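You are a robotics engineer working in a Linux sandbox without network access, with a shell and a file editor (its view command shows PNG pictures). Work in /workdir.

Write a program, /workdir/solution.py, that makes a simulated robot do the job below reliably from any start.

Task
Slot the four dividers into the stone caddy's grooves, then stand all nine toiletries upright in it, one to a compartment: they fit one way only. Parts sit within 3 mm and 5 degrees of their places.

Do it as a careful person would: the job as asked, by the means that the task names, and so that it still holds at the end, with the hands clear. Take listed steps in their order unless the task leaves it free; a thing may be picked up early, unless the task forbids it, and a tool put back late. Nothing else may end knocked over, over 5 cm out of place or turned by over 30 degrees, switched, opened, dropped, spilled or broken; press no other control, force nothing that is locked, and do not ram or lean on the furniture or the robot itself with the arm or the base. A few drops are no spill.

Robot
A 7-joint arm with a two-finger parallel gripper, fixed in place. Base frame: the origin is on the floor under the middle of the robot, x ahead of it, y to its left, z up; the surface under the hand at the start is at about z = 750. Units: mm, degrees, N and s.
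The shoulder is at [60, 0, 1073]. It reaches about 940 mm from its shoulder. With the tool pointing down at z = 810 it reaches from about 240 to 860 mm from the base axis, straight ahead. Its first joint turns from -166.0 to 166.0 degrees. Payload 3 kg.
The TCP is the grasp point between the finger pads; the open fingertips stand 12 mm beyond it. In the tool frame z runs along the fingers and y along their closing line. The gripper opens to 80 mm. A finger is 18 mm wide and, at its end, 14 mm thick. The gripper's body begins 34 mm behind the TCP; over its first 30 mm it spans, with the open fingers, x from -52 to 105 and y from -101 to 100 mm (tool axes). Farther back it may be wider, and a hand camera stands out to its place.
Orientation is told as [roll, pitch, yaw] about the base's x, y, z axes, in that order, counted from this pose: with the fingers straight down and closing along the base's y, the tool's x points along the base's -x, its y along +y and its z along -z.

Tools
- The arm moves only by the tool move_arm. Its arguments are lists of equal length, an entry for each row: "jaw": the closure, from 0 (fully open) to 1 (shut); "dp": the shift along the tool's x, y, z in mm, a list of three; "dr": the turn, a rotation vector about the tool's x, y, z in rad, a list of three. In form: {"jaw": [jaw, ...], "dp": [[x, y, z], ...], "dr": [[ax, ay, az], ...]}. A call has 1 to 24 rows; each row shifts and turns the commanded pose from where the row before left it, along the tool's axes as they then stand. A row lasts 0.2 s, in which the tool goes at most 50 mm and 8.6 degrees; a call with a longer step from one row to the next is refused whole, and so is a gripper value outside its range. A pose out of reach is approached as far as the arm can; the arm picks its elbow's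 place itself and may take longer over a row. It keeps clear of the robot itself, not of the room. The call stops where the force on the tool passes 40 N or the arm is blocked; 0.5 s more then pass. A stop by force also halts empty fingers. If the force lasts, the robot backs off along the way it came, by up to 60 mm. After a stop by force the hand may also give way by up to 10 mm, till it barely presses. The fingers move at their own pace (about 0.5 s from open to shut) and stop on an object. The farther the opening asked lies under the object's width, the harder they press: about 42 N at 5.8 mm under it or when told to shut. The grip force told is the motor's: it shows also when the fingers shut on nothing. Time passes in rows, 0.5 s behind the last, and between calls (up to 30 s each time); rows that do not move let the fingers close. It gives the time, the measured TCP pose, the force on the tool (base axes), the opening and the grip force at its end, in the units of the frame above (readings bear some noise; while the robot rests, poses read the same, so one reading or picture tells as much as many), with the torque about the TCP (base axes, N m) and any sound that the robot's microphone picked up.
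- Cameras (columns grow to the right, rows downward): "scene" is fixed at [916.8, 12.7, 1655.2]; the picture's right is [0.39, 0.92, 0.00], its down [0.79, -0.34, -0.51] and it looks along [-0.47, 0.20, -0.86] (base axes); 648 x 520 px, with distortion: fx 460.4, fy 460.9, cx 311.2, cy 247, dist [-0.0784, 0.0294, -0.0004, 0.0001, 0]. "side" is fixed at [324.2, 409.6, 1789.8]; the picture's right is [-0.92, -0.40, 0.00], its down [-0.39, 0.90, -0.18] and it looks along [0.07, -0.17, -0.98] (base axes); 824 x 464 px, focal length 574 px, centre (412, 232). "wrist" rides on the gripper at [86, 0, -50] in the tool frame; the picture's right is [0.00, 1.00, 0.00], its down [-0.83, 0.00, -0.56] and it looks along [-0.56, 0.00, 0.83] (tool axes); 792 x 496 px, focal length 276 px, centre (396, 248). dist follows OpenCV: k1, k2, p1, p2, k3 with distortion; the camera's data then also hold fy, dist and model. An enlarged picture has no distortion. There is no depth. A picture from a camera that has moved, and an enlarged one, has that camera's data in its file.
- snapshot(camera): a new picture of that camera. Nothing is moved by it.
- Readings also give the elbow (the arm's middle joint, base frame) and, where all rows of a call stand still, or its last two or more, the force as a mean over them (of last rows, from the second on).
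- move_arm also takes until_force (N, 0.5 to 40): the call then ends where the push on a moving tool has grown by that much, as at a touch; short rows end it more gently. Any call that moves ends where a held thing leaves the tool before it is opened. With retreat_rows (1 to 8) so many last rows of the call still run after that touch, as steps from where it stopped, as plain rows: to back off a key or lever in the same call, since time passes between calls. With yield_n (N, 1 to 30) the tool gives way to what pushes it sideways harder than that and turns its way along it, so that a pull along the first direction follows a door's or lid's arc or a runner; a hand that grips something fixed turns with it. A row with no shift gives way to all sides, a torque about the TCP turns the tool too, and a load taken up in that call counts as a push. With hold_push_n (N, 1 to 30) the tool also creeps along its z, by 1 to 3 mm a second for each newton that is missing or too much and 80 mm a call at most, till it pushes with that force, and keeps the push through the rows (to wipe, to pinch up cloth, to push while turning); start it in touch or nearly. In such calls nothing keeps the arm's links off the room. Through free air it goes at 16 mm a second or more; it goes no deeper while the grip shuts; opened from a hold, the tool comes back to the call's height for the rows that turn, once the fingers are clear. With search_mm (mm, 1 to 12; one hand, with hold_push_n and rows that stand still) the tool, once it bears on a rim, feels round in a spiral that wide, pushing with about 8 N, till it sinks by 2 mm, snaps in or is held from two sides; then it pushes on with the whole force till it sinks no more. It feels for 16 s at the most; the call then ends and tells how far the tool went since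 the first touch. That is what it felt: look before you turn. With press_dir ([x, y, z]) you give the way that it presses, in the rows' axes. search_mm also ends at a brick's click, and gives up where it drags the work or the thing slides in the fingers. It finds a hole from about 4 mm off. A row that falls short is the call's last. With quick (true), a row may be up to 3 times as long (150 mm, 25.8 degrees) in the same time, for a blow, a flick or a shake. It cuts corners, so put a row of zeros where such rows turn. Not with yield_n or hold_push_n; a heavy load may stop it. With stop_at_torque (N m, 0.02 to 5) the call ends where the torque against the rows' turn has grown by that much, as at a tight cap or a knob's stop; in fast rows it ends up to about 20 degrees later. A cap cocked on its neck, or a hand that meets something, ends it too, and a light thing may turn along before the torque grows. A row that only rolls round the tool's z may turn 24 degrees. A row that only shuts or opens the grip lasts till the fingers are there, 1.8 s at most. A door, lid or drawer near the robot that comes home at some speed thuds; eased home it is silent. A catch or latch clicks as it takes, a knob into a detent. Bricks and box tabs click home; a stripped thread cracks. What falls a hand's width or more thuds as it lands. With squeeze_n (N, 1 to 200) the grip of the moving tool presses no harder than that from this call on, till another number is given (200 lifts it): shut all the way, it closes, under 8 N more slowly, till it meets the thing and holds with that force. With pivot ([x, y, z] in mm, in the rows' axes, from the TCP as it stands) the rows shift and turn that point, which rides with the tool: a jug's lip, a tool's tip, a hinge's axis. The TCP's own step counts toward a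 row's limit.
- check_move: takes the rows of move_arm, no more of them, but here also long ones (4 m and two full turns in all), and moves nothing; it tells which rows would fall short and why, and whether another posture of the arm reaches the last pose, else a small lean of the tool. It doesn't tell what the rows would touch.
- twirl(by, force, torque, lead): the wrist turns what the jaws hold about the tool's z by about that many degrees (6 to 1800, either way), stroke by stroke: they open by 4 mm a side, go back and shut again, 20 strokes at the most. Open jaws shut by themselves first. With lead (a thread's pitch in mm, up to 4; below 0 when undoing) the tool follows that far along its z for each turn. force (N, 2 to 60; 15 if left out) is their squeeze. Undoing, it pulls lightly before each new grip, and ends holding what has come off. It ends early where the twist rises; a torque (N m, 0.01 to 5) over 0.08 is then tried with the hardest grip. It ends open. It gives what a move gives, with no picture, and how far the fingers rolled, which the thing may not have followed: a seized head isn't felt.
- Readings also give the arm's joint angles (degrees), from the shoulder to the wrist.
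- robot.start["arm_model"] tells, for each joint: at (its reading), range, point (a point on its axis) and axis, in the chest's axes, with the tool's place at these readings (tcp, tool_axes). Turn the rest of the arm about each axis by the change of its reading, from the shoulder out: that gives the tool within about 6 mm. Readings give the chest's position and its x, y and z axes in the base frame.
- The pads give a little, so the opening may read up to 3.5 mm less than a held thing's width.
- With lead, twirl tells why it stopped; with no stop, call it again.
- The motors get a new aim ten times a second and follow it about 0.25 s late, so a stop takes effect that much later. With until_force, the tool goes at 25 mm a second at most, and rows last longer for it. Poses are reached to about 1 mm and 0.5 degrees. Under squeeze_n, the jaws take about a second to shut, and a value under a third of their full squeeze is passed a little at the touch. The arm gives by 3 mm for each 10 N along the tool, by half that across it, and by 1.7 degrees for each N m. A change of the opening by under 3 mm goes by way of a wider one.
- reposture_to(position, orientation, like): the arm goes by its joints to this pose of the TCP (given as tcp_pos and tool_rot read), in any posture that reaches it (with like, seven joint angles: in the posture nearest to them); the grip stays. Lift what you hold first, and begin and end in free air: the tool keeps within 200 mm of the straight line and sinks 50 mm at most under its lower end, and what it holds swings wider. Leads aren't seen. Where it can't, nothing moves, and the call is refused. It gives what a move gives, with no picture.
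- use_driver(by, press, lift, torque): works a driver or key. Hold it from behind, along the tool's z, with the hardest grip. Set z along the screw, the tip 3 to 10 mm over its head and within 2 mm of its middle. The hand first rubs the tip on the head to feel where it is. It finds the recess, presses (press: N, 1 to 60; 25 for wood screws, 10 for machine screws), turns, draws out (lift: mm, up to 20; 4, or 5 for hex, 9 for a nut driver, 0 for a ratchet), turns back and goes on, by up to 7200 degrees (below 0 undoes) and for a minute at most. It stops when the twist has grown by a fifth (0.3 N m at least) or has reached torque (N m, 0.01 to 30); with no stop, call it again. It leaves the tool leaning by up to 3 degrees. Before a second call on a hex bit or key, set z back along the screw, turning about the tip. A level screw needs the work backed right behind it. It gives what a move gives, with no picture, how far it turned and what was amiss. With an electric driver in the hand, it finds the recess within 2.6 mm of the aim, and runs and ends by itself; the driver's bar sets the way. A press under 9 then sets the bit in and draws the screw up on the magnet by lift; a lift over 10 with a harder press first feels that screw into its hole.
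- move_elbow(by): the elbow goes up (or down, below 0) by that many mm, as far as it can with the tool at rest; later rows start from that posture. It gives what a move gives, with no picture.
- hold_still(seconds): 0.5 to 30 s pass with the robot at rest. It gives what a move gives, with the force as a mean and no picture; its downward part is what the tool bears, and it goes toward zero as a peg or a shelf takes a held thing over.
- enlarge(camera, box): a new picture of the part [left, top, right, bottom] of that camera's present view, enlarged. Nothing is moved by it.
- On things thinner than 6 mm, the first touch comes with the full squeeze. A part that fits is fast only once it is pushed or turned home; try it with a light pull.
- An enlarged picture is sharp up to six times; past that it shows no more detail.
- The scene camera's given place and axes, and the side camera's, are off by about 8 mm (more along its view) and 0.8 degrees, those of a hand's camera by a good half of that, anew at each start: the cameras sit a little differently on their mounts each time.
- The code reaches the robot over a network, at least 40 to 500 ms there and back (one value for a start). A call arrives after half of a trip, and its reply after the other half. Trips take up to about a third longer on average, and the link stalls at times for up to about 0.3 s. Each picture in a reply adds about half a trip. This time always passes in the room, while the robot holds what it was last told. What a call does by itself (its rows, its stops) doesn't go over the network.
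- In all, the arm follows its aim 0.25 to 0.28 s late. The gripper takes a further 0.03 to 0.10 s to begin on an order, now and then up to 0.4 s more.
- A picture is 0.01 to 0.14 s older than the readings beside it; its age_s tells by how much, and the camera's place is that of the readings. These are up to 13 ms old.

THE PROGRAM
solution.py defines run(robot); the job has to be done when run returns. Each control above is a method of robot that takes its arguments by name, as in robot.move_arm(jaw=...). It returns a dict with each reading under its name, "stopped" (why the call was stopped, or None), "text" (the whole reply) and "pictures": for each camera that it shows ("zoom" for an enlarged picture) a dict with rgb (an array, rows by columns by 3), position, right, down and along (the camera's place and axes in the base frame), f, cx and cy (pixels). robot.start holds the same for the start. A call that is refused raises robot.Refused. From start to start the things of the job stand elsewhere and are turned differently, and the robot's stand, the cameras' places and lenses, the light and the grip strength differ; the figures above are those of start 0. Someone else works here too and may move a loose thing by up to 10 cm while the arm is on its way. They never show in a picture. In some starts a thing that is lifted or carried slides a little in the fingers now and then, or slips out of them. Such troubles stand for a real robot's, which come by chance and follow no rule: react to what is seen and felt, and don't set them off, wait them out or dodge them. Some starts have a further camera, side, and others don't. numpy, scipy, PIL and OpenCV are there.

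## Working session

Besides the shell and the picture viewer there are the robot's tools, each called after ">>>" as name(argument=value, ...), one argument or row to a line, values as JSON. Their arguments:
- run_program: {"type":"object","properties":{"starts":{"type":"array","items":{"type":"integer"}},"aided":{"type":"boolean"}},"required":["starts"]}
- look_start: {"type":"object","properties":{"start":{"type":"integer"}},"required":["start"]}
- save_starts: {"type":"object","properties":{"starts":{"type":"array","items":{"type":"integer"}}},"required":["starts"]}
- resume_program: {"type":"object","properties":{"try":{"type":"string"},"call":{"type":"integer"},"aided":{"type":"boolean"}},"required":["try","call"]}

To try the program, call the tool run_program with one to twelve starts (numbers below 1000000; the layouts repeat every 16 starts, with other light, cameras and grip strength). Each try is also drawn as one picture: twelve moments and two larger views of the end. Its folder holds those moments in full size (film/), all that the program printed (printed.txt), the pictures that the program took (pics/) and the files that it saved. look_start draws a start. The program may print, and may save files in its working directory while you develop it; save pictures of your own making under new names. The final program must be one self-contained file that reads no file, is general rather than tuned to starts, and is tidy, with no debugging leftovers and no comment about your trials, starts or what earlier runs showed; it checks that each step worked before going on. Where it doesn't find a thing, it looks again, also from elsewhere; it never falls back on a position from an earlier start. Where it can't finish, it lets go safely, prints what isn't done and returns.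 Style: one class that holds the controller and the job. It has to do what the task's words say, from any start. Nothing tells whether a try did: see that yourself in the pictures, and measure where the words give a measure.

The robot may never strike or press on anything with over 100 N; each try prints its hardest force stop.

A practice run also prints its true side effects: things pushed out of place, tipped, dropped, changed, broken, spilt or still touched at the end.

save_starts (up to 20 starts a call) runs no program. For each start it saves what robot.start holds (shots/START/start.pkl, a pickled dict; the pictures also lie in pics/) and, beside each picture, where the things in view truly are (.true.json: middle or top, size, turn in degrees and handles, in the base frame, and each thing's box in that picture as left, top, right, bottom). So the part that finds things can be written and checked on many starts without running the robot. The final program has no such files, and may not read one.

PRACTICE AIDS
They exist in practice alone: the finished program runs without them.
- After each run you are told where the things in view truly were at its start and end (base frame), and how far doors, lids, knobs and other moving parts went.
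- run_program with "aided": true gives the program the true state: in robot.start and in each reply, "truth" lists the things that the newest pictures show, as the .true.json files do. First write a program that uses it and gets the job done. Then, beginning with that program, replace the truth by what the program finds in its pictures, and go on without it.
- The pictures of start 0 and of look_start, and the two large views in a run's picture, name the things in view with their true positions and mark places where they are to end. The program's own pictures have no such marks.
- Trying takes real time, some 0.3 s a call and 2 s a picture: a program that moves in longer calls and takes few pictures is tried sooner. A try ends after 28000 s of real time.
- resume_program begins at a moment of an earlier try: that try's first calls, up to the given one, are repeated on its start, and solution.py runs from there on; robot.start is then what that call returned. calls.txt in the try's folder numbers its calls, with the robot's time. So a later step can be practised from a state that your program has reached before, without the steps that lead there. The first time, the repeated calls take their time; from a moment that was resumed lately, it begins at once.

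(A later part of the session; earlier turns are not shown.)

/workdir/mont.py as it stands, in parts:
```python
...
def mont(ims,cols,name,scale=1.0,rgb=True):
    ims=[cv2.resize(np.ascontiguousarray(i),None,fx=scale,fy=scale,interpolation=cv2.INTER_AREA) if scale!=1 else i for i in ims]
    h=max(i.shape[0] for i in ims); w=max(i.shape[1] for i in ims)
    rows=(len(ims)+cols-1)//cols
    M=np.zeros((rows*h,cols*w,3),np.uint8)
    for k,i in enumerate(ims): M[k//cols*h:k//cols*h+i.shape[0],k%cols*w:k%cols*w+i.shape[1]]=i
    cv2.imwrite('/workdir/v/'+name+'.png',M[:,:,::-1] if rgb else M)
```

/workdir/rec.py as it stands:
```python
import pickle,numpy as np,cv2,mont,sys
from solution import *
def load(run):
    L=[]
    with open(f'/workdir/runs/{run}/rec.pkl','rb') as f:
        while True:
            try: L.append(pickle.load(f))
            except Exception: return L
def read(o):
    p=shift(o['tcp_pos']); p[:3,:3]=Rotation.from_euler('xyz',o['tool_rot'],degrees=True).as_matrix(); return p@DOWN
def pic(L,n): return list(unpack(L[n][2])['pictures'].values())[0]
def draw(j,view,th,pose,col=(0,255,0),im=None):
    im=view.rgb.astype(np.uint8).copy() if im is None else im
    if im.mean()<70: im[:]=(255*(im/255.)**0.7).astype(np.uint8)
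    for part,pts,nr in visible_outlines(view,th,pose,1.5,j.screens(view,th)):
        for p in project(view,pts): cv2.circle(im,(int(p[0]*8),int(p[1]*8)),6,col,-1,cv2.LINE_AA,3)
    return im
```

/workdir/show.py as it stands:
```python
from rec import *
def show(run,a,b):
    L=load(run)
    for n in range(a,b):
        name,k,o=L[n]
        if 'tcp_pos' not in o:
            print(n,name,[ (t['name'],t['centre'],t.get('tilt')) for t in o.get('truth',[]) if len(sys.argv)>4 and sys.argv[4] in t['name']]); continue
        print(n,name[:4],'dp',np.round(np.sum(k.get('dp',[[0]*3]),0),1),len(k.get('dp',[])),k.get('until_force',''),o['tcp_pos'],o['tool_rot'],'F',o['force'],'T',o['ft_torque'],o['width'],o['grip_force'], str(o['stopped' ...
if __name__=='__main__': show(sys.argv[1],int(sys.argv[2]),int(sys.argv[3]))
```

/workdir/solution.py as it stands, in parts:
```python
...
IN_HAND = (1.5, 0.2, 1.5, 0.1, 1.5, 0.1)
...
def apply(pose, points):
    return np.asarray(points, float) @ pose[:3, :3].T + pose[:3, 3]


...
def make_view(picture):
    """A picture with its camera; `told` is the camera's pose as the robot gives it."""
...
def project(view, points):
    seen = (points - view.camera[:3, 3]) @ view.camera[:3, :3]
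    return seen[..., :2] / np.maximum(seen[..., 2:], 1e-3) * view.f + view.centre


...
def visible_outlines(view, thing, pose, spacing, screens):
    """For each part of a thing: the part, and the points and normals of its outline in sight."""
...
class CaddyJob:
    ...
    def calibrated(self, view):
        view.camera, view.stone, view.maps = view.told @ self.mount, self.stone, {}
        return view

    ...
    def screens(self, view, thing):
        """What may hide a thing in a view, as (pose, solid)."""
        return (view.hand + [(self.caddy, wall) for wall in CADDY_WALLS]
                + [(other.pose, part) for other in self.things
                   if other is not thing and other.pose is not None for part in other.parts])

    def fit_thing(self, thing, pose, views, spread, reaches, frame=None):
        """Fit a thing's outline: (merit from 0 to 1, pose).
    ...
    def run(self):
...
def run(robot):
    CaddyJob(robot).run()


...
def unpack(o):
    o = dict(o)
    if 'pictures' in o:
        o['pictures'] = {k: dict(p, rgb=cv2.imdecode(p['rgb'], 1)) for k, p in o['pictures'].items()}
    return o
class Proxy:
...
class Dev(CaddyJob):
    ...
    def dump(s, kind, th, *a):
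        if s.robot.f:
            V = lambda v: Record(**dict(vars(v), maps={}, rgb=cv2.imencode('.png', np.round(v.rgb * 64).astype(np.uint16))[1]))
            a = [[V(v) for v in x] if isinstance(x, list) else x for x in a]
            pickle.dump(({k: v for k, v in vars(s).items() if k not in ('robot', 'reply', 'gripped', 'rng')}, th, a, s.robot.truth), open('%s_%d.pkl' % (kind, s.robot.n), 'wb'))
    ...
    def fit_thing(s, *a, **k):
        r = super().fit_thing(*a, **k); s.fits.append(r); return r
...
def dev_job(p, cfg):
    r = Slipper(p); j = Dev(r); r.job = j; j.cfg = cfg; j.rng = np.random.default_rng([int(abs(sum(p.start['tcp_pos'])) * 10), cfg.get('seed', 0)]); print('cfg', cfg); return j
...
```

```bash
cd /workdir; echo =====19;  tail -n +9 runs/013_start19/out.txt | cut -c1-230 | awk '/Setback|STOP|SOUND|SLID|HOPS|closely|seek|survey|label|False|calib/';  echo =====24;  tail -n +9 runs/013_start24/out.txt | cut -c1-230 | awk '/Setback|STOP|SOUND|SLID|HOPS|closely|seek|survey|label|MOVE|False|calib/'
```

```text
=====19
#14 p7 t32 calib 7 0.18 [-2.8  2.7  3.4] [604.3 307.5 758.3] -44.85
#28 p14 t60 survey F:hair=0.38 F:talc=0.73 F:rose=0.59 F:scen=0.56 F:nail=0.77 F:cott=0.89 F:soap=0.82 F:lip =0.61 F:cold=0.92
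#386 p49 t640   hold 0.69 local [-1.  -0.1  0.9] [ 0.1  0.9 -0. ] SLID [-1.  -0.1  0.9] [ 0.1  0.9 -0. ]  -179.8 ERR [ 0.2 -0.2 -1.4] ttilt 1
Setback: the rose water bottle slipped out of the fingers.
#487 p63 t807   closely rose water bottle True guess [160.   85.8  -0.2] tilt 0.1 yaw -102.5 ERR [ 0.2  0.6 -0.9] ttilt 0 -> [160.5  85.3  -0.1] tilt 0.0 yaw -102.7 ERR [ 0.2 -0.2 -0.8] ttilt 0 True
#487 p63 t807   seek rose water bottle [160.5  85.3  -0.1] tilt 0.0 yaw -102.7 ERR [ 0.2 -0.2 -0.8] ttilt 0 cpu 5
#487 p63 t807 survey talc=0.68 hair=0.58 F:rose=0.51
=====24
#14 p7 t39 calib 7 0.21 [ 0.5  0.1 -4.6] [259.9 644.8 758.2] 0.22
#42 p21 t124   closely rose water bottle True guess [166.8 127.1   5.4] tilt 87.7 yaw 69.1 ERR [ 14.2 -29.4   1.6] ttilt 90 -> [152.1 156.6   3.4] tilt 90.0 yaw 159.6 ERR [-0.6 -0.  -0.5] ttilt 90 True
#42 p21 t124   seek rose water bottle [152.1 156.6   3.4] tilt 90.0 yaw 159.6 ERR [-0.6 -0.  -0.5] ttilt 90 cpu 12
#50 p25 t152   closely hair oil bottle False guess [-309.9  214.6    7.6] tilt 89.3 yaw 179.7 ERR [-82.9 399.2 -53.2] ttilt 0 -> None False
#50 p25 t152   seek hair oil bottle None cpu 8
#64 p32 t203   closely hair oil bottle False guess [-309.8  216.2    8.1] tilt 89.8 yaw -179.9 ERR [-82.7 400.8 -52.7] ttilt 0 -> None False
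#64 p32 t203   seek hair oil bottle None cpu 12
#64 p32 t203 survey F:hair=0.17 F:talc=0.59 F:rose=0.14 F:scen=0.67 F:nail=0.73 F:cott=0.85 F:soap=0.76 F:lip =0.37 F:cold=0.93 long=0.40 long=0.48 shor=0.40 shor=0.43 cold=0.83 lip =0.39 soap=0.77 cott=0.86 nail=0.72 scen=0.64 ta
      hair oil bottle None False
#64 p32 t203 MOVE long divider to [ 0.  9. 10.] up 1.0 cost 3.3 tilt 0/0 w 4/16 tcp [ 0. -0. 26.] cpu 0
#81 p35 t246   hold 0.72 local [0.5 0.  1.4] [-0.  -0.2 -0. ] SLID [0.5 0.  1.4] [-0.  -0.2 -0. ]  0.3 ERR [ 0.  -0.7 -2.1] ttilt 0
#129 p46 t355   closely hair oil bottle False guess [-309.9  212.3    8. ] tilt 89.9 yaw 179.7 ERR [-82.9 397.  -52.8] ttilt 0 -> None False
#129 p46 t355   seek hair oil bottle None cpu 9
#135 p49 t371 survey long=0.42 shor=0.34 shor=0.38 cold=0.89 lip =0.33 soap=0.72 cott=0.84 nail=0.59 scen=0.66 rose=0.29 talc=0.57 F:hair=0.16 long=0.48 shor=0.40 shor=0.48 cold=0.86 lip =0.37 soap=0.81 cott=0.86 nail=0.69 scen=0.
#135 p49 t371 MOVE long divider to [  0. -35.  10.] up 1.0 cost 5.5 tilt 0/0 w 4/16 tcp [ 0. -0. 26.] cpu 0
#150 p52 t409   hold 0.66 local [ 0.  -0.   0.9] [-0.  -0.4 -0. ] SLID [ 0.  -0.   0.9] [-0.  -0.4 -0. ]  -0.1 ERR [-0.4 -0.2 -1.6] ttilt 0
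#177 p53 t457 MOVE short divider to [39.  0. 10.] up 1.0 cost 2.7 tilt 10/10 w 4/16 tcp [-14.   0.  26.] cpu 0
#192 p56 t488   hold 0.72 local [-0.2  0.   0.9] [ 0.   0.6 -0.1] SLID [-0.2  0.   0.9] [ 0.   0.6 -0.1]  90.3 ERR [-0.4  0.1 -1.9] ttilt 180
#219 p57 t537 MOVE short divider to [-25.  -0.  10.] up 1.0 cost 3.6 tilt 0/0 w 4/16 tcp [-14.  -0.  26.] cpu 0
#261 p61 t618 MOVE cold cream jar to [ 7. 38. 10.] up 1.0 cost 1.5 tilt 0/0 w 51/63 tcp [-0.  0. 48.] cpu 1
#303 p65 t700 MOVE lip balm to [ 57. -51.  10.] up 1.0 cost 0.0 tilt 0/0 w 25/37 tcp [-0. -0. 52.] cpu 0
   #317 STOP stopped in row 17: the held thing left the tool F [0.0, -0.1, 0.0] w 0.3
Setback: the lip balm slipped out of the fingers.
#334 p74 t770   closely lip balm True guess [-203.5 -123.    12.4] tilt 91.8 yaw 167.4 ERR [-0.1 -1.  -1.4] ttilt 90 -> [-202.9 -122.3   12.6] tilt 90.0 yaw 97.9 ERR [ 0.4 -0.2 -1.2] ttilt 90 True
#334 p74 t770   seek lip balm [-202.9 -122.3   12.6] tilt 90.0 yaw 97.9 ERR [ 0.4 -0.2 -1.2] ttilt 90 cpu 4
#334 p74 t770 survey soap=0.76 cott=0.81 nail=0.67 scen=0.57 rose=0.25 talc=0.56 hair=0.51 F:lip =0.59
#334 p74 t770 MOVE cotton bud box to [-376.6  -52.6   -9. ] up 1.0 cost 5.2 tilt 10/10 w 51/63 tcp [ 0. -0. 68.] cpu 1
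#364 p78 t840 MOVE lip balm to [232.5 -79.9  12.5] up 0.0 cost 91.3 tilt 30/30 w 25/37 tcp [ 6.1 -5.1 15. ] cpu 1
#394 p82 t911 MOVE lip balm to [ 258.5 -129.5    0. ] up 1.0 cost 21.4 tilt 45/45 w 25/37 tcp [ 5.7 -5.7 54. ] cpu 0
#425 p86 t980 MOVE lip balm to [ 57. -51.  10.] up 1.0 cost 0.0 tilt 0/0 w 25/37 tcp [-0.  0. 52.] cpu 0
#476 p94 t1082   closely lip balm True guess [ 57. -51.  10.] tilt 0.0 yaw -15.0 ERR [ 0.1  0.  -0.8] ttilt 0 -> [ 56.9 -51.1  10. ] tilt 0.0 yaw 116.3 ERR [-0.  -0.  -0.9] ttilt 0 True
#476 p94 t1082 MOVE soap carton to [57. 38. 10.] up 1.0 cost 0.8 tilt 0/0 w 51/63 tcp [-0. -0. 58.] cpu 0
#519 p98 t1170 MOVE cotton bud box to [-50.  38.  10.] up 1.0 cost 0.2 tilt 0/0 w 51/63 tcp [ 0. -0. 68.] cpu 0
#562 p102 t1255 MOVE nail polish to [ 57. -13.  10.] up 1.0 cost 0.3 tilt 0/0 w 15/27 tcp [ 0.  0. 68.] cpu 0
#605 p106 t1338 MOVE scent bottle to [-50. -51.  10.] up 1.0 cost 0.3 tilt 0/0 w 18/30 tcp [ 0. -0. 78.] cpu 0
#647 p110 t1416 MOVE rose water bottle to [199.1  -7.3  12.5] up 0.0 cost 88.4 tilt 20/20 w 57/69 tcp [-0.   5.5 18. ] cpu 0
#678 p114 t1481 MOVE rose water bottle to [-354.9  -94.9   -9. ] up 1.0 cost 20.1 tilt 45/45 w 57/69 tcp [ 0.   5.5 53. ] cpu 0
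#709 p118 t1556 MOVE rose water bottle to [  7. -51.  10.] up 1.0 cost 0.5 tilt 0/0 w 20/32 tcp [ 0. -0. 95.] cpu 0
#752 p122 t1642 MOVE talc tin to [  7. -13.  10.] up 1.0 cost 1.5 tilt 0/0 w 26/38 tcp [ -0.   0. 112.] cpu 0
   #766 STOP stopped in row 7: the held thing left the tool F [1.3, 0.9, 0.3] w 0.0
Setback: the talc tin slipped out of the fingers.
#783 p131 t1706   closely talc tin True guess [-160.8   12.7    0.3] tilt 0.1 yaw -167.2 ERR [-0.1 -1.1 -0.5] ttilt 0 -> [-160.6   13.6   -0.1] tilt 0.0 yaw 12.3 ERR [ 0.3 -0.2 -0.9] ttilt 0 True
#783 p131 t1706   seek talc tin [-160.6   13.6   -0.1] tilt 0.0 yaw 12.3 ERR [ 0.3 -0.2 -0.9] ttilt 0 cpu 5
#783 p131 t1706 survey hair=0.57 F:talc=0.60
#783 p131 t1706 MOVE talc tin to [  7. -13.  10.] up 1.0 cost 1.5 tilt 0/0 w 26/38 tcp [ -0.   0. 112.] cpu 0
#825 p135 t1787 MOVE hair oil bottle to [-50. -13.  10.] up 1.0 cost 0.4 tilt 0/0 w 20/32 tcp [ -0.   0. 113.] cpu 0
```

```bash
cd /workdir; python show.py 013_start5 332 348 lip | cut -c1-200; echo; python show.py 013_start5 748 753 hair| cut -c1-200; echo; grep -A8 "^#518" runs/013_start2/out.txt | cut -c1-260; python show.py 013_start2 529 568 scent| cut -c1-200 | sed -n '1,9p;22,40p'; echo;  grep -A12 "^#617 p90 t1004 MOVE" runs/013_start2/out.txt | cut -c1-260;
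```

```text
332 move dp [0 0 0] 2  [303.8, 368.2, 765.4] [0.0, -0.1, -46.7] F [-0.1, 0.0, 0.2] T [-0.01, -0.02, -0.03] 23.7 34.1 None
333 enlarge [('lip balm', [319.0, 352.0, 762.0], 90)]
334 move dp [  0.   -0.  -28.4] 8  [304.0, 368.0, 793.1] [0.0, -0.1, -46.7] F [-0.3, -0.2, 0.0] T [0.01, 0.03, 0.0] 23.7 34.2 None
335 move dp [-294.1   -2.1 -114. ] 24  [661.5, 483.2, 907.4] [0.0, 0.0, 89.9] F [0.2, 0.1, 0.3] T [-0.01, 0.05, 0.03] 23.4 33.7 None
336 move dp [0. 0. 0.] 2  [661.5, 483.3, 907.4] [0.0, 0.0, 90.2] F [0.5, -0.1, -0.4] T [0.01, -0.04, 0.01] 23.4 33.7 None
337 enlarge [('lip balm', [662.0, 490.0, 869.0], 10)]
338 move dp [ 0.5 -0.1 -0. ] 4  [661.3, 482.4, 907.5] [0.0, 0.0, 90.2] F [-0.3, 1.2, -0.1] T [0.02, 0.0, 0.04] 23.4 34.3 None
339 move dp [  0.2   0.  130.5] 14 6 [660.5, 481.4, 821.5] [0.0, 0.1, 90.1] F [0.0, -0.8, 0.8] T [-0.02, -0.01, -0.01] 23.4 33.9 stopped in row 11:
340 move dp [ 0.   0.  27.1] 5  [665.0, 488.2, 819.5] [-0.8, -1.1, 90.2] F [-3.7, 1.9, 35.0] T [0.07, 0.1, -0.02] 23.7 34.3 None
341 enlarge [('lip balm', [664.0, 492.0, 782.0], 5)]
342 move dp [ 6.3  3.6 24.8] 6  [666.8, 489.0, 819.2] [-1.0, -1.1, 90.2] F [-0.6, -0.2, 3.4] T [-0.04, -0.01, -0.01] 23.7 34.4 stopped in row 2: 
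343 move dp [ 1.1  1.  57.6] 12 4 [667.2, 489.5, 819.2] [-1.0, -1.2, 90.3] F [-0.9, 0.0, 1.8] T [0.0, 0.03, -0.02] 23.7 34.1 stopped in row 2: 
344 move dp [0 0 0] 2  [667.1, 489.3, 818.7] [-1.0, -1.2, 90.3] F [0.1, 0.2, -0.2] T [0.0, 0.02, 0.02] 38.8 0.1 None
345 move dp [ -1.9  -1.7 -97.5] 12  [666.9, 488.4, 914.8] [-1.0, -1.2, 90.3] F [0.1, 0.6, 0.1] T [-0.03, 0.02, 0.0] 38.8 0.1 None
346 move dp [0 0 0] 2  [666.9, 488.3, 914.7] [-1.0, -1.2, 90.3] F [-0.3, 0.7, -0.3] T [0.04, 0.02, -0.01] 79.2 0.1 None
347 enlarge [('lip balm', [663.0, 493.0, 782.0], 0)]

748 move dp [0 0 0] 2  [525.8, 392.0, 870.5] [0.1, 0.0, -43.8] F [0.3, -0.8, -0.3] T [0.0, -0.04, 0.01] 19.3 34.0 None
749 enlarge [('hair oil bottle', [526.0, 392.0, 819.0], 0)]
750 move dp [ -0.   -0.  -19.4] 7  [526.1, 391.5, 890.6] [0.1, 0.0, -43.8] F [-0.5, -0.5, -0.4] T [0.02, -0.02, 0.02] 19.2 33.7 None
751 move dp [-165.6   -0.3 -102. ] 14  [630.5, 263.3, 991.8] [-0.1, 0.0, -60.1] F [-0.3, 0.6, -0.5] T [0.01, 0.0, 0.04] 19.2 33.8 None
752 enlarge [('hair oil bottle', [630.0, 263.0, 929.0], 1)]

#518 p71 t841   refit nail polish 0.64 [ 57.  -13.9  10. ] tilt 0.0 yaw -0.4 ERR [-0.1 -0.4 -1. ] ttilt 0
#518 p71 t841 MOVE scent bottle to [-50. -51.  10.] up 1.0 cost 0.2 tilt 0/0 w 18/30 tcp [ 0. -0. 78.] cpu 0
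#520 p72 t844   refit scent bottle 0.83 [-234.7  -14.9   -0. ] tilt 0.0 yaw 130.6 ERR [ 0.2 -0.1 -1. ] ttilt 0
#530 p73 t858   grip 0.79 d [-0.1  0.   0.2] [-0.   0.1  0. ] seen [ 1.3 -0.1 -0.4] [-0.1 -1.   0. ] w 17.6 F [-0.1  0.3 -0.4]  130.7 ERR [ 0.   0.1 -0.9] ttilt 0
#533 p74 t864   hold 0.01 0.21 0.26 0.24 local [-0.2  0.3  1.7] [ 0.1 -0.  -0. ]  179.8 ERR [30.6  0.5 11.6] ttilt 34
#562 p74 t904   lower True steps 27 off [  0.9  -0.2 -11. ] F [-0.1  0.2  0.7] maxlat 0.7 maxT 0.10  
#566 p75 t910   refit scent bottle 0.02 [-48.9 -50.4  10. ] tilt 0.0 yaw 178.4 ERR [60.1  0.8  8. ] ttilt 45
#575 p79 t928   closely scent bottle False guess [-50. -51.  10.] tilt 0.0 yaw 180.0 ERR [59.   0.3  8. ] ttilt 45 -> None True
#589 p86 t960   closely scent bottle True guess [-111.2  -43.2   38.1] tilt 152.1 yaw -3.7 ERR [-2.2  7.9 -8.9] ttilt 45 -> [-109.6  -50.9   46. ] tilt 45.2 yaw 179.9 ERR [-0.6  0.3 -1.1] ttilt 45 True
#589 p86 t960   seek scent bottle [-109.6  -50.9   46. ] tilt 45.2 yaw 179.9 ERR [-0.6  0.3 -1.1] ttilt 45 cpu 7
529 move dp [0 0 0] 2  [75.3, 680.0, 836.3] [0.0, -0.1, 130.8] F [-0.1, 0.5, 0.3] T [0.02, 0.0, -0.01] 17.6 22.8 None
530 enlarge [('scent bottle', [75.0, 680.0, 804.0], 0)]
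531 move dp [ -0.   -0.  -20.2] 7  [74.9, 679.1, 855.6] [0.0, -0.1, 130.8] F [-0.5, -0.5, -0.9] T [-0.01, 0.0, -0.02] 17.6 23.0 None
532 move dp [176.1 -48.6 -34.1] 17  [260.8, 644.0, 890.7] [-0.3, 0.1, 179.9] F [0.2, 0.2, -0.5] T [0.03, 0.03, 0.0] 17.0 22.8 None
533 enlarge [('scent bottle', [230.0, 644.0, 846.0], 34)]
534 move dp [-0.3 -0.2  0. ] 4  [260.3, 644.0, 889.9] [-0.1, -0.4, -179.6] F [0.1, 0.7, -0.9] T [0.05, -0.04, 0.04] 17.0 23.1 None
535 move dp [0.  0.  2.3] 1 6 [259.9, 644.0, 887.6] [-0.1, -0.4, -179.6] F [-1.1, -0.6, 0.0] T [0.01, 0.02, -0.02] 17.0 23.5 None
536 move dp [0.  0.  2.5] 4  [259.7, 644.0, 886.1] [-0.2, -0.5, -179.6] F [-1.7, 0.8, 0.0] T [0.02, 0.06, 0.03] 17.0 22.6 None
537 move dp [ 0.2 -0.1  2.6] 4  [259.7, 644.0, 884.1] [-0.1, -0.4, -179.6] F [0.3, -0.1, -1.0] T [0.01, 0.0, 0.04] 17.0 22.5 None
550 move dp [0.1 0.2 3.1] 4  [259.7, 645.0, 855.8] [-0.2, -0.5, -179.6] F [-0.9, 0.3, 0.3] T [0.02, 0.03, 0.0] 17.0 22.6 None
551 move dp [0.1 0.2 3. ] 4  [259.5, 645.1, 852.7] [-0.2, -0.5, -179.6] F [-1.4, -0.2, 1.1] T [0.03, 0.01, -0.02] 17.0 23.2 None
552 move dp [0.3 0.3 2.9] 4  [260.6, 644.7, 849.8] [-0.1, -0.4, -179.6] F [0.2, -0.4, -0.4] T [0.03, -0.01, 0.02] 17.0 23.1 None
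553 move dp [-0.2  0.2  1.4] 4  [260.5, 644.8, 849.3] [-0.2, -0.5, -179.6] F [-0.9, -0.2, 2.1] T [0.05, 0.09, 0.0] 17.0 23.0 None
554 move dp [-0.1  0.2  1.7] 4  [260.6, 643.9, 846.9] [-0.2, -0.5, -179.6] F [-0.6, -0.5, 1.6] T [0.03, 0.06, -0.01] 17.0 23.6 None
555 move dp [-0.2 -0.2  1.3] 4  [260.6, 643.9, 846.2] [-0.2, -0.5, -179.6] F [-0.3, 0.0, 1.6] T [0.03, 0.09, -0.04] 17.0 23.1 None
556 move dp [-0.2 -0.1  1.6] 4  [259.4, 643.6, 844.4] [-0.1, -0.5, -179.6] F [-0.5, 0.0, 1.1] T [-0.01, 0.04, -0.02] 17.0 22.8 None
557 move dp [ 0.2 -0.2  1.4] 4  [260.4, 644.0, 843.7] [-0.2, -0.5, -179.6] F [0.3, -0.5, 1.4] T [-0.04, 0.01, 0.04] 17.0 23.1 None
558 move dp [-0.1 -0.   1.7] 4  [260.2, 643.8, 841.7] [-0.2, -0.5, -179.6] F [0.0, 0.4, 2.4] T [0.05, 0.07, 0.01] 17.0 22.9 None
559 move dp [ 0.1 -0.2  1.5] 4  [259.7, 644.8, 840.0] [-0.1, -0.5, -179.6] F [-0.3, -0.1, -0.3] T [-0.02, 0.02, -0.02] 17.0 23.3 None
560 move dp [0.2 0.2 1.4] 4  [259.9, 644.0, 839.6] [-0.2, -0.5, -179.6] F [0.0, -0.1, 2.6] T [0.0, 0.05, -0.01] 17.0 23.0 None
561 move dp [ 0.1 -0.1  1.7] 4  [260.0, 644.0, 836.9] [-0.1, -0.4, -179.6] F [0.2, -1.3, 1.7] T [0.0, 0.04, 0.01] 17.0 22.4 None
562 move dp [ 0.1 -0.1  1.3] 4  [259.7, 644.3, 835.2] [-0.2, -0.5, -179.6] F [-0.7, 0.0, 0.0] T [0.04, 0.06, -0.04] 17.0 23.3 None
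563 move dp [0 0 0] 2  [259.6, 644.4, 834.3] [0.3, -0.3, -179.6] F [1.2, -0.3, -1.0] T [-0.02, -0.02, 0.01] 32.0 0.0 None
564 move dp [ -0.2  -0.  -80.9] 11  [259.4, 644.5, 916.9] [0.1, -0.2, -179.6] F [-0.4, 0.2, 0.5] T [-0.01, 0.02, 0.0] 32.0 0.1 None
565 move dp [0 0 0] 2  [259.4, 644.5, 916.8] [0.1, -0.2, -179.6] F [0.6, 0.0, -1.0] T [-0.02, 0.0, -0.05] 80.2 0.1 None
566 enlarge [('scent bottle', [201.0, 644.0, 805.0], 45)]
567 move dp [ -8.8  26.7 -58.4] 24  [218.1, 653.1, 973.5] [0.2, -6.5, 2.6] F [-0.7, -0.2, 0.3] T [0.01, 0.02, -0.01] 80.2 0.1 None

#617 p90 t1004 MOVE scent bottle to [-50. -51.  10.] up 1.0 cost 0.3 tilt 0/0 w 18/30 tcp [-0.  0. 78.] cpu 0
#619 p91 t1007   refit scent bottle 0.50 [-338.1 -107.5   -9. ] tilt 0.0 yaw 119.7 ERR [ 0.1  0.  -1. ] ttilt 0
#629 p92 t1022   grip 0.49 d [-0.2 -0.  -0. ] [ 0.  0. -0.] seen [ 0.9  0.  -0.3] [ 0.  -0.7  0. ] w 17.2 F [-0.2  0.2  0.3]  119.8 ERR [ 0.1 -0.  -0.9] ttilt 0
#632 p93 t1029   hold 0.00 0.41 0.26 0.26 local [ 0.8 -0.3  0. ] [ 0.   1.4 -0. ] SLID [-2.9  0.2 14.3] [ -0.4 -42.4  -0.3]  -171.9 ERR [-0.8  1.   3.1] ttilt 35
#635 p94 t1037   hold 0.01 0.22 0.27 0.24 local [ 1.9  0.5 -2.5] [-0.1  4.6 -0. ]  157.9 ERR [ 6.7 -9.8 23. ] ttilt 8
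#637 p95 t1040   hold 0.00 0.30 0.20 0.20 local [-0.7 -0.2 -0.5] [ 0.   0.1 -0. ] SLID [12.2 -0.2 -8.4] [ -0.2 -39.   -0.1]  156.7 ERR [  8.3 -13.5  24.6] ttilt 34
   #638 STOP stopped in row 8: the held thing left the tool F [-0.6, 0.0, -0.4] w 0.1
Setback: the scent bottle slipped out of the fingers.
#656 p102 t1077   closely scent bottle True guess [-329.7  -75.4    3.7] tilt 89.3 yaw 13.0 ERR [-0.6  0.2 -0.3] ttilt 90 -> [-329.5  -74.8    3.6] tilt 90.0 yaw 12.5 ERR [-0.4  0.8 -0.5] ttilt 90 True
#656 p102 t1077   seek scent bottle [-329.5  -74.8    3.6] tilt 90.0 yaw 12.5 ERR [-0.4  0.8 -0.5] ttilt 90 cpu 6
#656 p102 t1077 survey rose=0.58 talc=0.61 hair=0.67 F:scen=0.51
      scent bottle [-329.5  -74.8    3.6] tilt 90.0 yaw 12.5 ERR [-0.4  0.8 -0.5] ttilt 90 True
#656 p102 t1077 MOVE scent bottle to [-271.2  -98.5   12.5] up 0.0 cost 74.6 tilt 0/0 w 18/30 tcp [-0.  4. 76.] cpu 1
```

```bash
cd /workdir; du -sh runs/013_* | tr '\n' ' '; df -h /workdir | tail -1; mkdir -p data; cat > harvest.py <<'E'
"""replay a run with its own code and store the inputs of check_hold / survey / review / let_go"""
import sys, importlib.util, pickle, copy, io, contextlib, numpy as np, cv2
from types import SimpleNamespace as Record
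def harvest(run):
    spec=importlib.util.spec_from_file_location('m',f'runs/{run}/solution.py'); m=importlib.util.module_from_spec(spec); spec.loader.exec_module(m)
    p=m.Proxy(None,f'runs/{run}/rec.pkl',10**9); D=dict(hold=[],survey=[],pics={},review=[],letgo=[],close=[])
    def state(s):
        d={k:v for k,v in vars(s).items() if k not in ('robot','rng','fits','steps','studied','gripped','reply')}
        d['reply']={k:v for k,v in s.reply.items() if k!='pictures'}
        g=s.gripped
        d['gripped']=None if g is None else Record(**{k:(v.n if k=='view' else v) for k,v in vars(g).items()})
        return pickle.dumps(d)
    Old=m.Dev
    class H(Old):
        def picture(s,*a,**k):
            v=super().picture(*a,**k); v.n=p.n
            D['pics'][p.n]=Record(pic=list(p.old[p.n][2]['pictures'].values())[-1],hand=v.hand,tool=s.tool,width=s.width,truth=p.truth); return v
        def wrap(s,kind,f,*a):
            r=Record(n=p.n,state=state(s),thing=next((i for i,t in enumerate(s.things) if a and t is a[0]),None),args=a[1:] if kind!='letgo' else a); D[kind].append(r)
            try: return f(*a)
            finally: r.pics=[n for n in D['pics'] if r.n<n<=p.n]
        def check_hold(s): return s.wrap('hold',super().check_hold)
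        def survey(s): return s.wrap('survey',super().survey)
        def review(s,*a): return s.wrap('review',super().review,*a)
        def let_go(s,*a): return s.wrap('letgo',super().let_go,*a)
        def study_closely(s,*a): return s.wrap('close',super().study_closely,*a)
    m.Dev=H; out=io.StringIO()
    with contextlib.redirect_stdout(out):
        try: m.dev_job(p,m.CFG).run()
        except SystemExit as e: print(e)
    D['start']=p.old[0][2]
    print(run,out.getvalue().splitlines()[-1][:80],{k:len(v) for k,v in D.items()},flush=True)
    pickle.dump(D,open(f'data/{run}.pkl','wb'))
if __name__=='__main__':
    for r in sys.argv[1:]: harvest(r)
E
cat > ds.py <<'E'
from solution import *
import pickle, mont, glob, sys, time
def load(run): return Record(**pickle.load(open(f'data/{run}.pkl','rb')))
def job(D,r,cls=CaddyJob):
    j=cls.__new__(cls); vars(j).update(pickle.loads(r.state)); j.robot=Record(start=unpack(D.start))
    if j.gripped is not None: j.gripped.view=view(D,j,j.gripped.view)
    return j
def view(D,j,n):
    p=D.pics[n]; v=make_view(dict(p.pic,rgb=cv2.imdecode(p.pic['rgb'],1))); v.hand=p.hand; v.n=n; return j.calibrated(v)
def truth(D,n,th,pose=None):
    T=D.pics[n].truth; T=T['things'] if isinstance(T,dict) else T
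    c=[t for t in T or [] if t['name']==th.name]; pose=th.pose if pose is None else pose
    if c: return min(c,key=lambda t:norm(apply(pose,th.middle)-t['centre'])) if pose is not None else c[0]
def draw(j,view,th,pose,col=(0,255,0),im=None):
    if im is None:
        im=view.rgb.astype(np.uint8).copy()
        if im.mean()<90: im[:]=(255*(im/255.)**0.7).astype(np.uint8)
    for part,pts,nr in visible_outlines(view,th,pose,1.5,j.screens(view,th)):
        for p in project(view,pts): cv2.circle(im,(int(p[0]*8),int(p[1]*8)),10,col,-1,cv2.LINE_AA,3)
    return im
E
(python harvest.py 013_start1 013_start2 013_start19 012_start7 & python harvest.py 013_start5 013_start20 013_start24 & wait); ls -la data
```

```text
123M	runs/013_start1 83M	runs/013_start19 157M	runs/013_start2 154M	runs/013_start20 214M	runs/013_start24 157M	runs/013_start5 /dev/vda        252G  4.9G   77G   6% /
013_start5 Done: four dividers and nine toiletries are in the caddy. {'hold': 24, 'survey': 4, 'pics': 128, 'review': 19, 'letgo': 18, 'close': 4, 'start': 16}
013_start1 Done: four dividers and nine toiletries are in the caddy. {'hold': 18, 'survey': 4, 'pics': 108, 'review': 20, 'letgo': 17, 'close': 2, 'start': 16}
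013_start2 Done: four dividers and nine toiletries are in the caddy. {'hold': 22, 'survey': 5, 'pics': 126, 'review': 22, 'letgo': 19, 'close': 4, 'start': 16}
013_start19 Done: four dividers and nine toiletries are in the caddy. {'hold': 13, 'survey': 2, 'pics': 75, 'review': 14, 'letgo': 13, 'close': 1, 'start': 16}
013_start20 Not in the caddy: short divider, short divider, cold cream jar, lip balm, soap c {'hold': 2, 'survey': 23, 'pics': 140, 'review': 54, 'letgo': 2, 'close': 0, 'start': 16}
012_start7 Done: four dividers and nine toiletries are in the caddy. {'hold': 49, 'survey': 10, 'pics': 206, 'review': 24, 'letgo': 24, 'close': 10, 'start': 16}
013_start24 Done: four dividers and nine toiletries are in the caddy. {'hold': 18, 'survey': 4, 'pics': 139, 'review': 20, 'letgo': 18, 'close': 7, 'start': 16}
total 506680
drwxr-xr-x  2 agent agent      4096 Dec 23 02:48 .
drwxr-xr-x 10 agent agent      4096 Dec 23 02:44 ..
-rw-r--r--  1 agent agent 115529761 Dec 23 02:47 012_start7.pkl
-rw-r--r--  1 agent agent  59931355 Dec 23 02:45 013_start1.pkl
-rw-r--r--  1 agent agent  42120806 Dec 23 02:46 013_start19.pkl
-rw-r--r--  1 agent agent  71424750 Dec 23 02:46 013_start2.pkl
-rw-r--r--  1 agent agent  85088333 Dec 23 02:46 013_start20.pkl
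-rw-r--r--  1 agent agent  73448781 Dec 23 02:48 013_start24.pkl
-rw-r--r--  1 agent agent  71265654 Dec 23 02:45 013_start5.pkl
```

```bash
cd /workdir
cat > t_a.py <<'E'
from ds import *
ims=[]
for run,n in (('013_start5',752),('013_start5',337),('013_start2',533),('013_start2',632),('013_start2',230),('013_start5',876)):
    D=load(run); r=[r for r in D.hold if r.pics[0]==n][0]; j=job(D,r); v=view(D,j,n); th=j.held; g=j.gripped
    ims+=[draw(j,g.view,th,g.tool@g.hold),draw(j,v,th,D.pics[n].tool@j.hold)]
mont.mont(ims,4,'a',0.5)
E
python t_a.py
```

```text
(no output)
```

View /workdir/v/a.png

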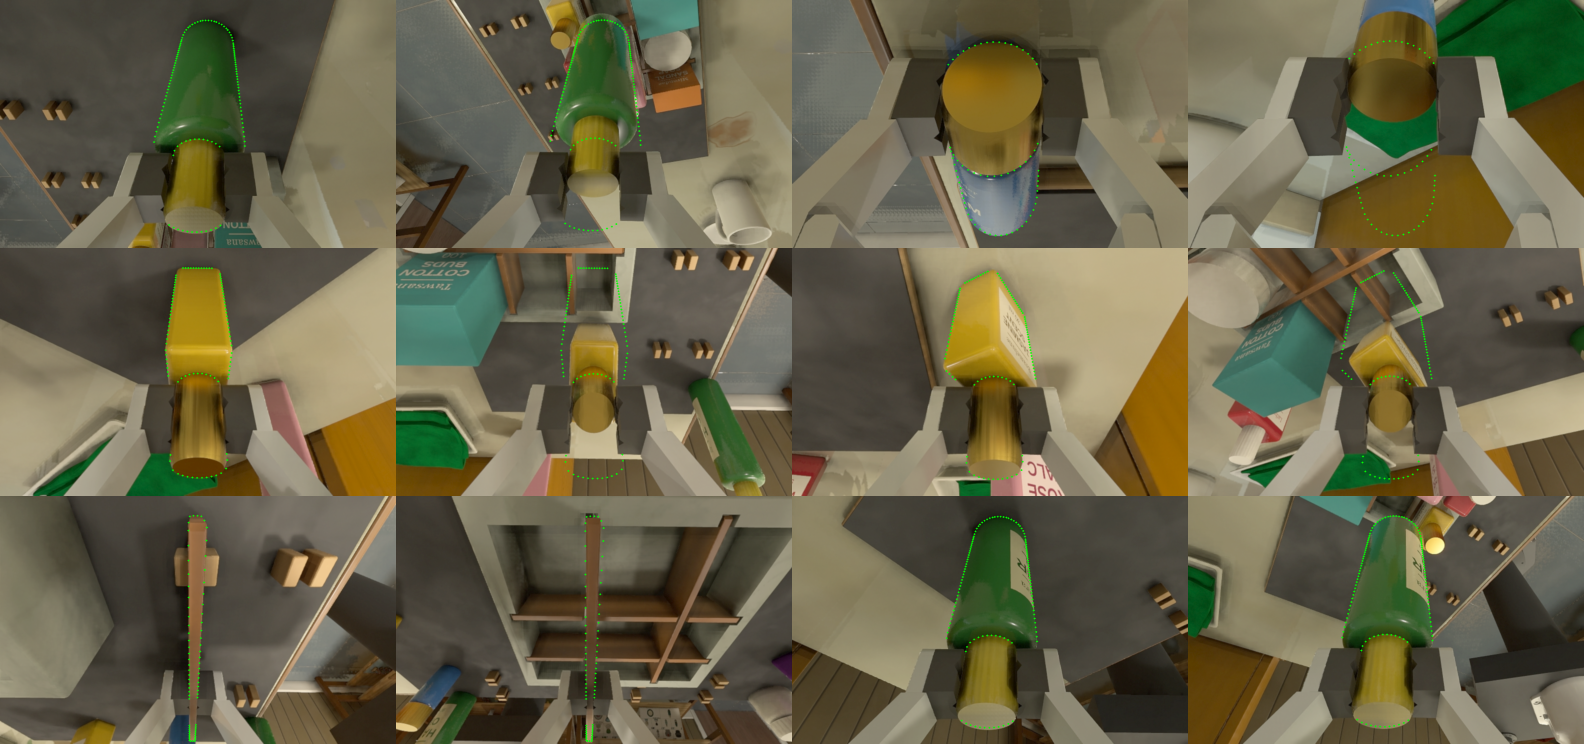

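```bash
cd /workdir; cat > t_a.py <<'E'
from ds import *
import solution
sup=[]
fp=solution.fit_pose
def fit_pose2(*a):
    r=fp(*a); sup.append(r[1]); return r
solution.fit_pose=fit_pose2
for run in ('013_start1','013_start2','013_start5','013_start19','013_start24'):
    D=load(run); print(run); last=None
    for r in D.hold:
        j=job(D,r); n=r.pics[0]; v=view(D,j,n); th=j.held; g=j.gripped; j.tool=D.pics[n].tool
        if g.view.n==last: continue
        last=g.view.n
        t0=truth(D,g.view.n,th,g.tool@g.hold); t1=truth(D,n,th,j.tool@g.hold)
        d=apply(inv(j.tool),t1['centre'])-apply(inv(g.tool),t0['centre'])
        m0=j.fit_thing(th,g.tool@g.hold,[g.view],IN_HAND,(3,2,1,.6),g.tool)[0]; s0=sup[-1]
        m,p=j.fit_thing(th,j.tool@g.hold,[v],IN_HAND,(3,2,1,.6),j.tool); s=sup[-1]
        print('  %4d %-8s true move %-18s ref %.2f sup %.2f  now %.2f sup %.2f %s'%(n,th.name[:8],d,m0,s0,m,s,'<<<<' if norm(d)>2.2 else ''))
E
python t_a.py
```

```text
013_start1
    50 talc tin true move [0.4 0.8 0.3]      ref 0.62 sup 0.80  now 0.69 sup 0.89 
    86 long div true move [-0.5 -0.2 -0.1]   ref 0.74 sup 0.98  now 0.80 sup 0.96 
   128 long div true move [ 0.4 -0.2  0.5]   ref 0.57 sup 0.99  now 0.72 sup 0.95 
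   201 short di true move [-0.   0.3  0.4]   ref 0.68 sup 0.96  now 0.70 sup 0.97 
   244 short di true move [ 0.2 -0.3 -0.1]   ref 0.51 sup 0.94  now 0.44 sup 0.93 
   287 cold cre true move [ 0.3 -0.5 -0.4]   ref 0.88 sup 0.99  now 0.80 sup 0.96 
   328 lip balm true move [ 0.  -0.  -0.4]   ref 0.62 sup 0.77  now 0.69 sup 0.79 
   372 soap car true move [ 1.  -0.9  0.1]   ref 0.89 sup 0.98  now 0.90 sup 1.00 
   414 cotton b true move [ 0.1 -0.1  0.1]   ref 0.92 sup 0.99  now 0.93 sup 1.00 
   457 nail pol true move [-0.9  0.1  0.1]   ref 0.49 sup 0.59  now 0.59 sup 0.69 
   487 nail pol true move [-2.2 -0.2 -0.1]   ref 0.73 sup 0.84  now 0.72 sup 0.87 <<<<
   516 nail pol true move [-0.1  1.1 -0. ]   ref 0.67 sup 0.86  now 0.71 sup 0.86 
   558 scent bo true move [ 0.2 -1.3 -0.2]   ref 0.59 sup 0.92  now 0.53 sup 0.92 
   622 rose wat true move [0.2 0.5 0.4]      ref 0.65 sup 0.81  now 0.78 sup 0.96 
   653 rose wat true move [-1.2  0.2 -0.8]   ref 0.65 sup 0.87  now 0.74 sup 0.97 
   682 rose wat true move [ 0.3 -0.2 -0.2]   ref 0.35 sup 0.73  now 0.46 sup 0.89 
   725 talc tin true move [ 0.7 -0.5  0.3]   ref 0.66 sup 0.95  now 0.71 sup 0.97 
   767 hair oil true move [ 0.2 -0.1  0.6]   ref 0.58 sup 0.87  now 0.46 sup 0.88 
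013_start2
    44 long div true move [ 0.  -1.3 -0.2]   ref 0.71 sup 0.98  now 0.81 sup 0.97 
    89 long div true move [0.4 0.4 0. ]      ref 0.75 sup 1.00  now 0.75 sup 0.91 
   132 soap car true move [-0.2  0.4  0.1]   ref 0.82 sup 0.98  now 0.66 sup 1.00 
   160 short di true move [0.2 0.2 0.2]      ref 0.54 sup 0.87  now 0.43 sup 0.94 
   202 talc tin true move [ 0.3 -0.1 -0. ]   ref 0.83 sup 0.95  now 0.77 sup 0.95 
   230 short di true move [-1.  -0.9  4.1]   ref 0.76 sup 0.94  now 0.49 sup 0.84 <<<<
   291 cold cre true move [ 0.5 -0.6  0.4]   ref 0.89 sup 0.98  now 0.86 sup 0.98 
   364 lip balm true move [-0.1 -0.4  0.7]   ref 0.62 sup 0.78  now 0.64 sup 0.73 
   407 soap car true move [0.3 0.3 0.7]      ref 0.88 sup 1.00  now 0.84 sup 0.99 
   449 cotton b true move [-0.4 -0.  -0.2]   ref 0.92 sup 1.00  now 0.91 sup 0.99 
   491 nail pol true move [-0.3  0.2 -0.7]   ref 0.79 sup 0.89  now 0.72 sup 0.93 
   533 scent bo true move [-30.7   0.5  12.5] ref 0.79 sup 0.96  now 0.01 sup 0.22 <<<<
   604 scent bo true move [ 0.5 -0.8  0.7]   ref 0.49 sup 0.78  now 0.45 sup 0.91 
   632 scent bo true move [-23.9   0.7   9.6] ref 0.49 sup 0.92  now 0.00 sup 0.17 <<<<
   671 scent bo true move [-0.6  0.3  0.1]   ref 0.33 sup 0.86  now 0.33 sup 0.87 
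   702 scent bo true move [-1.7 -0.   0.1]   ref 0.84 sup 1.00  now 0.78 sup 1.00 
   731 scent bo true move [0.6 0.4 0.3]      ref 0.63 sup 0.93  now 0.63 sup 0.97 
   774 rose wat true move [ 0.4  0.3 -0.3]   ref 0.36 sup 0.75  now 0.25 sup 0.94 
   817 talc tin true move [-0.3  0.2  0.1]   ref 0.83 sup 0.93  now 0.78 sup 0.87 
   859 hair oil true move [-0.  -0.3 -0.6]   ref 0.65 sup 0.77  now 0.54 sup 0.85 
013_start5
    44 long div true move [ 0.6  0.2 -0. ]   ref 0.51 sup 0.84  now 0.69 sup 0.90 
    86 long div true move [ 0.6  0.4 -0.2]   ref 0.58 sup 0.81  now 0.75 sup 0.94 
   128 short di true move [-0.  -0.3  0.5]   ref 0.68 sup 0.88  now 0.60 sup 0.93 
   171 talc tin true move [ 0.5 -0.3  0.3]   ref 0.79 sup 0.95  now 0.62 sup 0.87 
   201 short di true move [ 0.3  0.4 -0.1]   ref 0.70 sup 0.95  now 0.67 sup 0.91 
   294 cold cre true move [-0.3  0.1  0.4]   ref 0.86 sup 0.95  now 0.81 sup 0.93 
   337 lip balm true move [15.6  0.1 35.1]   ref 0.54 sup 0.74  now 0.01 sup 0.14 <<<<
   390 lip balm true move [ 0.5 -0.  -0.1]   ref 0.71 sup 0.84  now 0.79 sup 0.91 
   440 soap car true move [ 0.2 -0.4 -0.5]   ref 0.90 sup 1.00  now 0.89 sup 0.99 
   482 cotton b true move [0.3 0.5 0.2]      ref 0.93 sup 1.00  now 0.93 sup 1.00 
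   525 nail pol true move [-0.4 -0.  -0.8]   ref 0.57 sup 0.68  now 0.61 sup 0.72 
   567 scent bo true move [ 0.5 -0.4  0.2]   ref 0.67 sup 0.80  now 0.66 sup 0.79 
   610 rose wat true move [0.2 0.1 0.3]      ref 0.52 sup 0.97  now 0.50 sup 0.97 
   652 talc tin true move [ 0.2 -0.4 -0.1]   ref 0.70 sup 0.94  now 0.62 sup 0.92 
   694 hair oil true move [ 0.7 -0.4 -0.2]   ref 0.44 sup 0.77  now 0.27 sup 0.54 
   722 hair oil true move [-1.1 -0.5 -0. ]   ref 0.61 sup 0.91  now 0.42 sup 0.80 
   752 hair oil true move [-0.  -0.3 11.3]   ref 0.76 sup 0.89  now 0.29 sup 0.62 <<<<
   876 hair oil true move [ 0.9 -0.6  0.2]   ref 0.61 sup 0.96  now 0.38 sup 0.92 
013_start19
    44 long div true move [ 0.8  0.6 -0.3]   ref 0.70 sup 0.93  now 0.85 sup 0.93 
    87 long div true move [-0.4 -0.5  0.4]   ref 0.71 sup 0.96  now 0.80 sup 0.93 
   130 short di true move [ 0.1 -0.3 -0.5]   ref 0.68 sup 0.97  now 0.66 sup 0.92 
   173 short di true move [-0.1 -0.2  0. ]   ref 0.82 sup 0.99  now 0.58 sup 0.97 
   216 cold cre true move [-0.7 -0.7  0.3]   ref 0.68 sup 0.94  now 0.83 sup 0.96 
   259 lip balm true move [-0.2  0.4  0.2]   ref 0.65 sup 0.76  now 0.62 sup 0.76 
   301 soap car true move [ 0.7 -0.2  0.3]   ref 0.89 sup 0.99  now 0.83 sup 0.99 
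   344 cotton b true move [0.1 0.3 0.5]      ref 0.93 sup 1.00  now 0.93 sup 1.00 
   386 nail pol true move [ 0.1 -0.4  0.1]   ref 0.74 sup 0.83  now 0.69 sup 0.79 
   429 scent bo true move [ 1.   0.1 -0.5]   ref 0.35 sup 0.94  now 0.50 sup 0.97 
   502 rose wat true move [ 0.3  0.5 -0.2]   ref 0.32 sup 0.77  now 0.41 sup 0.73 
   545 talc tin true move [ 0.4 -0.1 -0.1]   ref 0.86 sup 0.94  now 0.82 sup 0.90 
   587 hair oil true move [-0.3  0.  -0.2]   ref 0.35 sup 0.63  now 0.45 sup 0.94 
013_start24
    81 long div true move [ 0.3 -1.1  0.1]   ref 0.53 sup 0.98  now 0.72 sup 0.95 
   150 long div true move [0.3 0.3 0. ]      ref 0.72 sup 0.98  now 0.66 sup 0.96 
   192 short di true move [0.1 0.4 0. ]      ref 0.52 sup 0.91  now 0.72 sup 0.98 
   234 short di true move [-0.2  0.4  0.6]   ref 0.68 sup 0.98  now 0.46 sup 0.88 
   277 cold cre true move [-0.3  0.2  0.1]   ref 0.89 sup 0.98  now 0.80 sup 0.96 
   350 cotton b true move [-0.1  0.5  0.1]   ref 0.90 sup 0.97  now 0.88 sup 0.98 
   381 lip balm true move [-0.3 -0.5 -0. ]   ref 0.63 sup 0.83  now 0.68 sup 0.79 
   412 lip balm true move [-1.6 -0.6  0.4]   ref 0.70 sup 0.85  now 0.60 sup 0.74 
   440 lip balm true move [-0.3 -0.4  0.2]   ref 0.64 sup 0.76  now 0.63 sup 0.76 
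   492 soap car true move [ 0.1 -0.5 -0.2]   ref 0.86 sup 1.00  now 0.83 sup 1.00 
   535 cotton b true move [-0.6  0.4  0.2]   ref 0.80 sup 0.98  now 0.93 sup 1.00 
   578 nail pol true move [ 0.4 -0.4 -0.3]   ref 0.67 sup 0.75  now 0.64 sup 0.78 
   620 scent bo true move [0.1 0.2 0.1]      ref 0.56 sup 0.89  now 0.49 sup 0.93 
   664 rose wat true move [ 0.  -0.1  0.4]   ref 0.78 sup 0.85  now 0.74 sup 0.80 
   696 rose wat true move [-0.2  0.3 -0.8]   ref 0.67 sup 0.84  now 0.70 sup 0.93 
   725 rose wat true move [ 0.2  0.3 -0.4]   ref 0.32 sup 0.69  now 0.35 sup 0.72 
   798 talc tin true move [-0.5  0.1 -0.5]   ref 0.74 sup 0.96  now 0.72 sup 0.97 
   840 hair oil true move [ 0.2  0.  -0.1]   ref 0.54 sup 0.85  now 0.31 sup 0.89 
```

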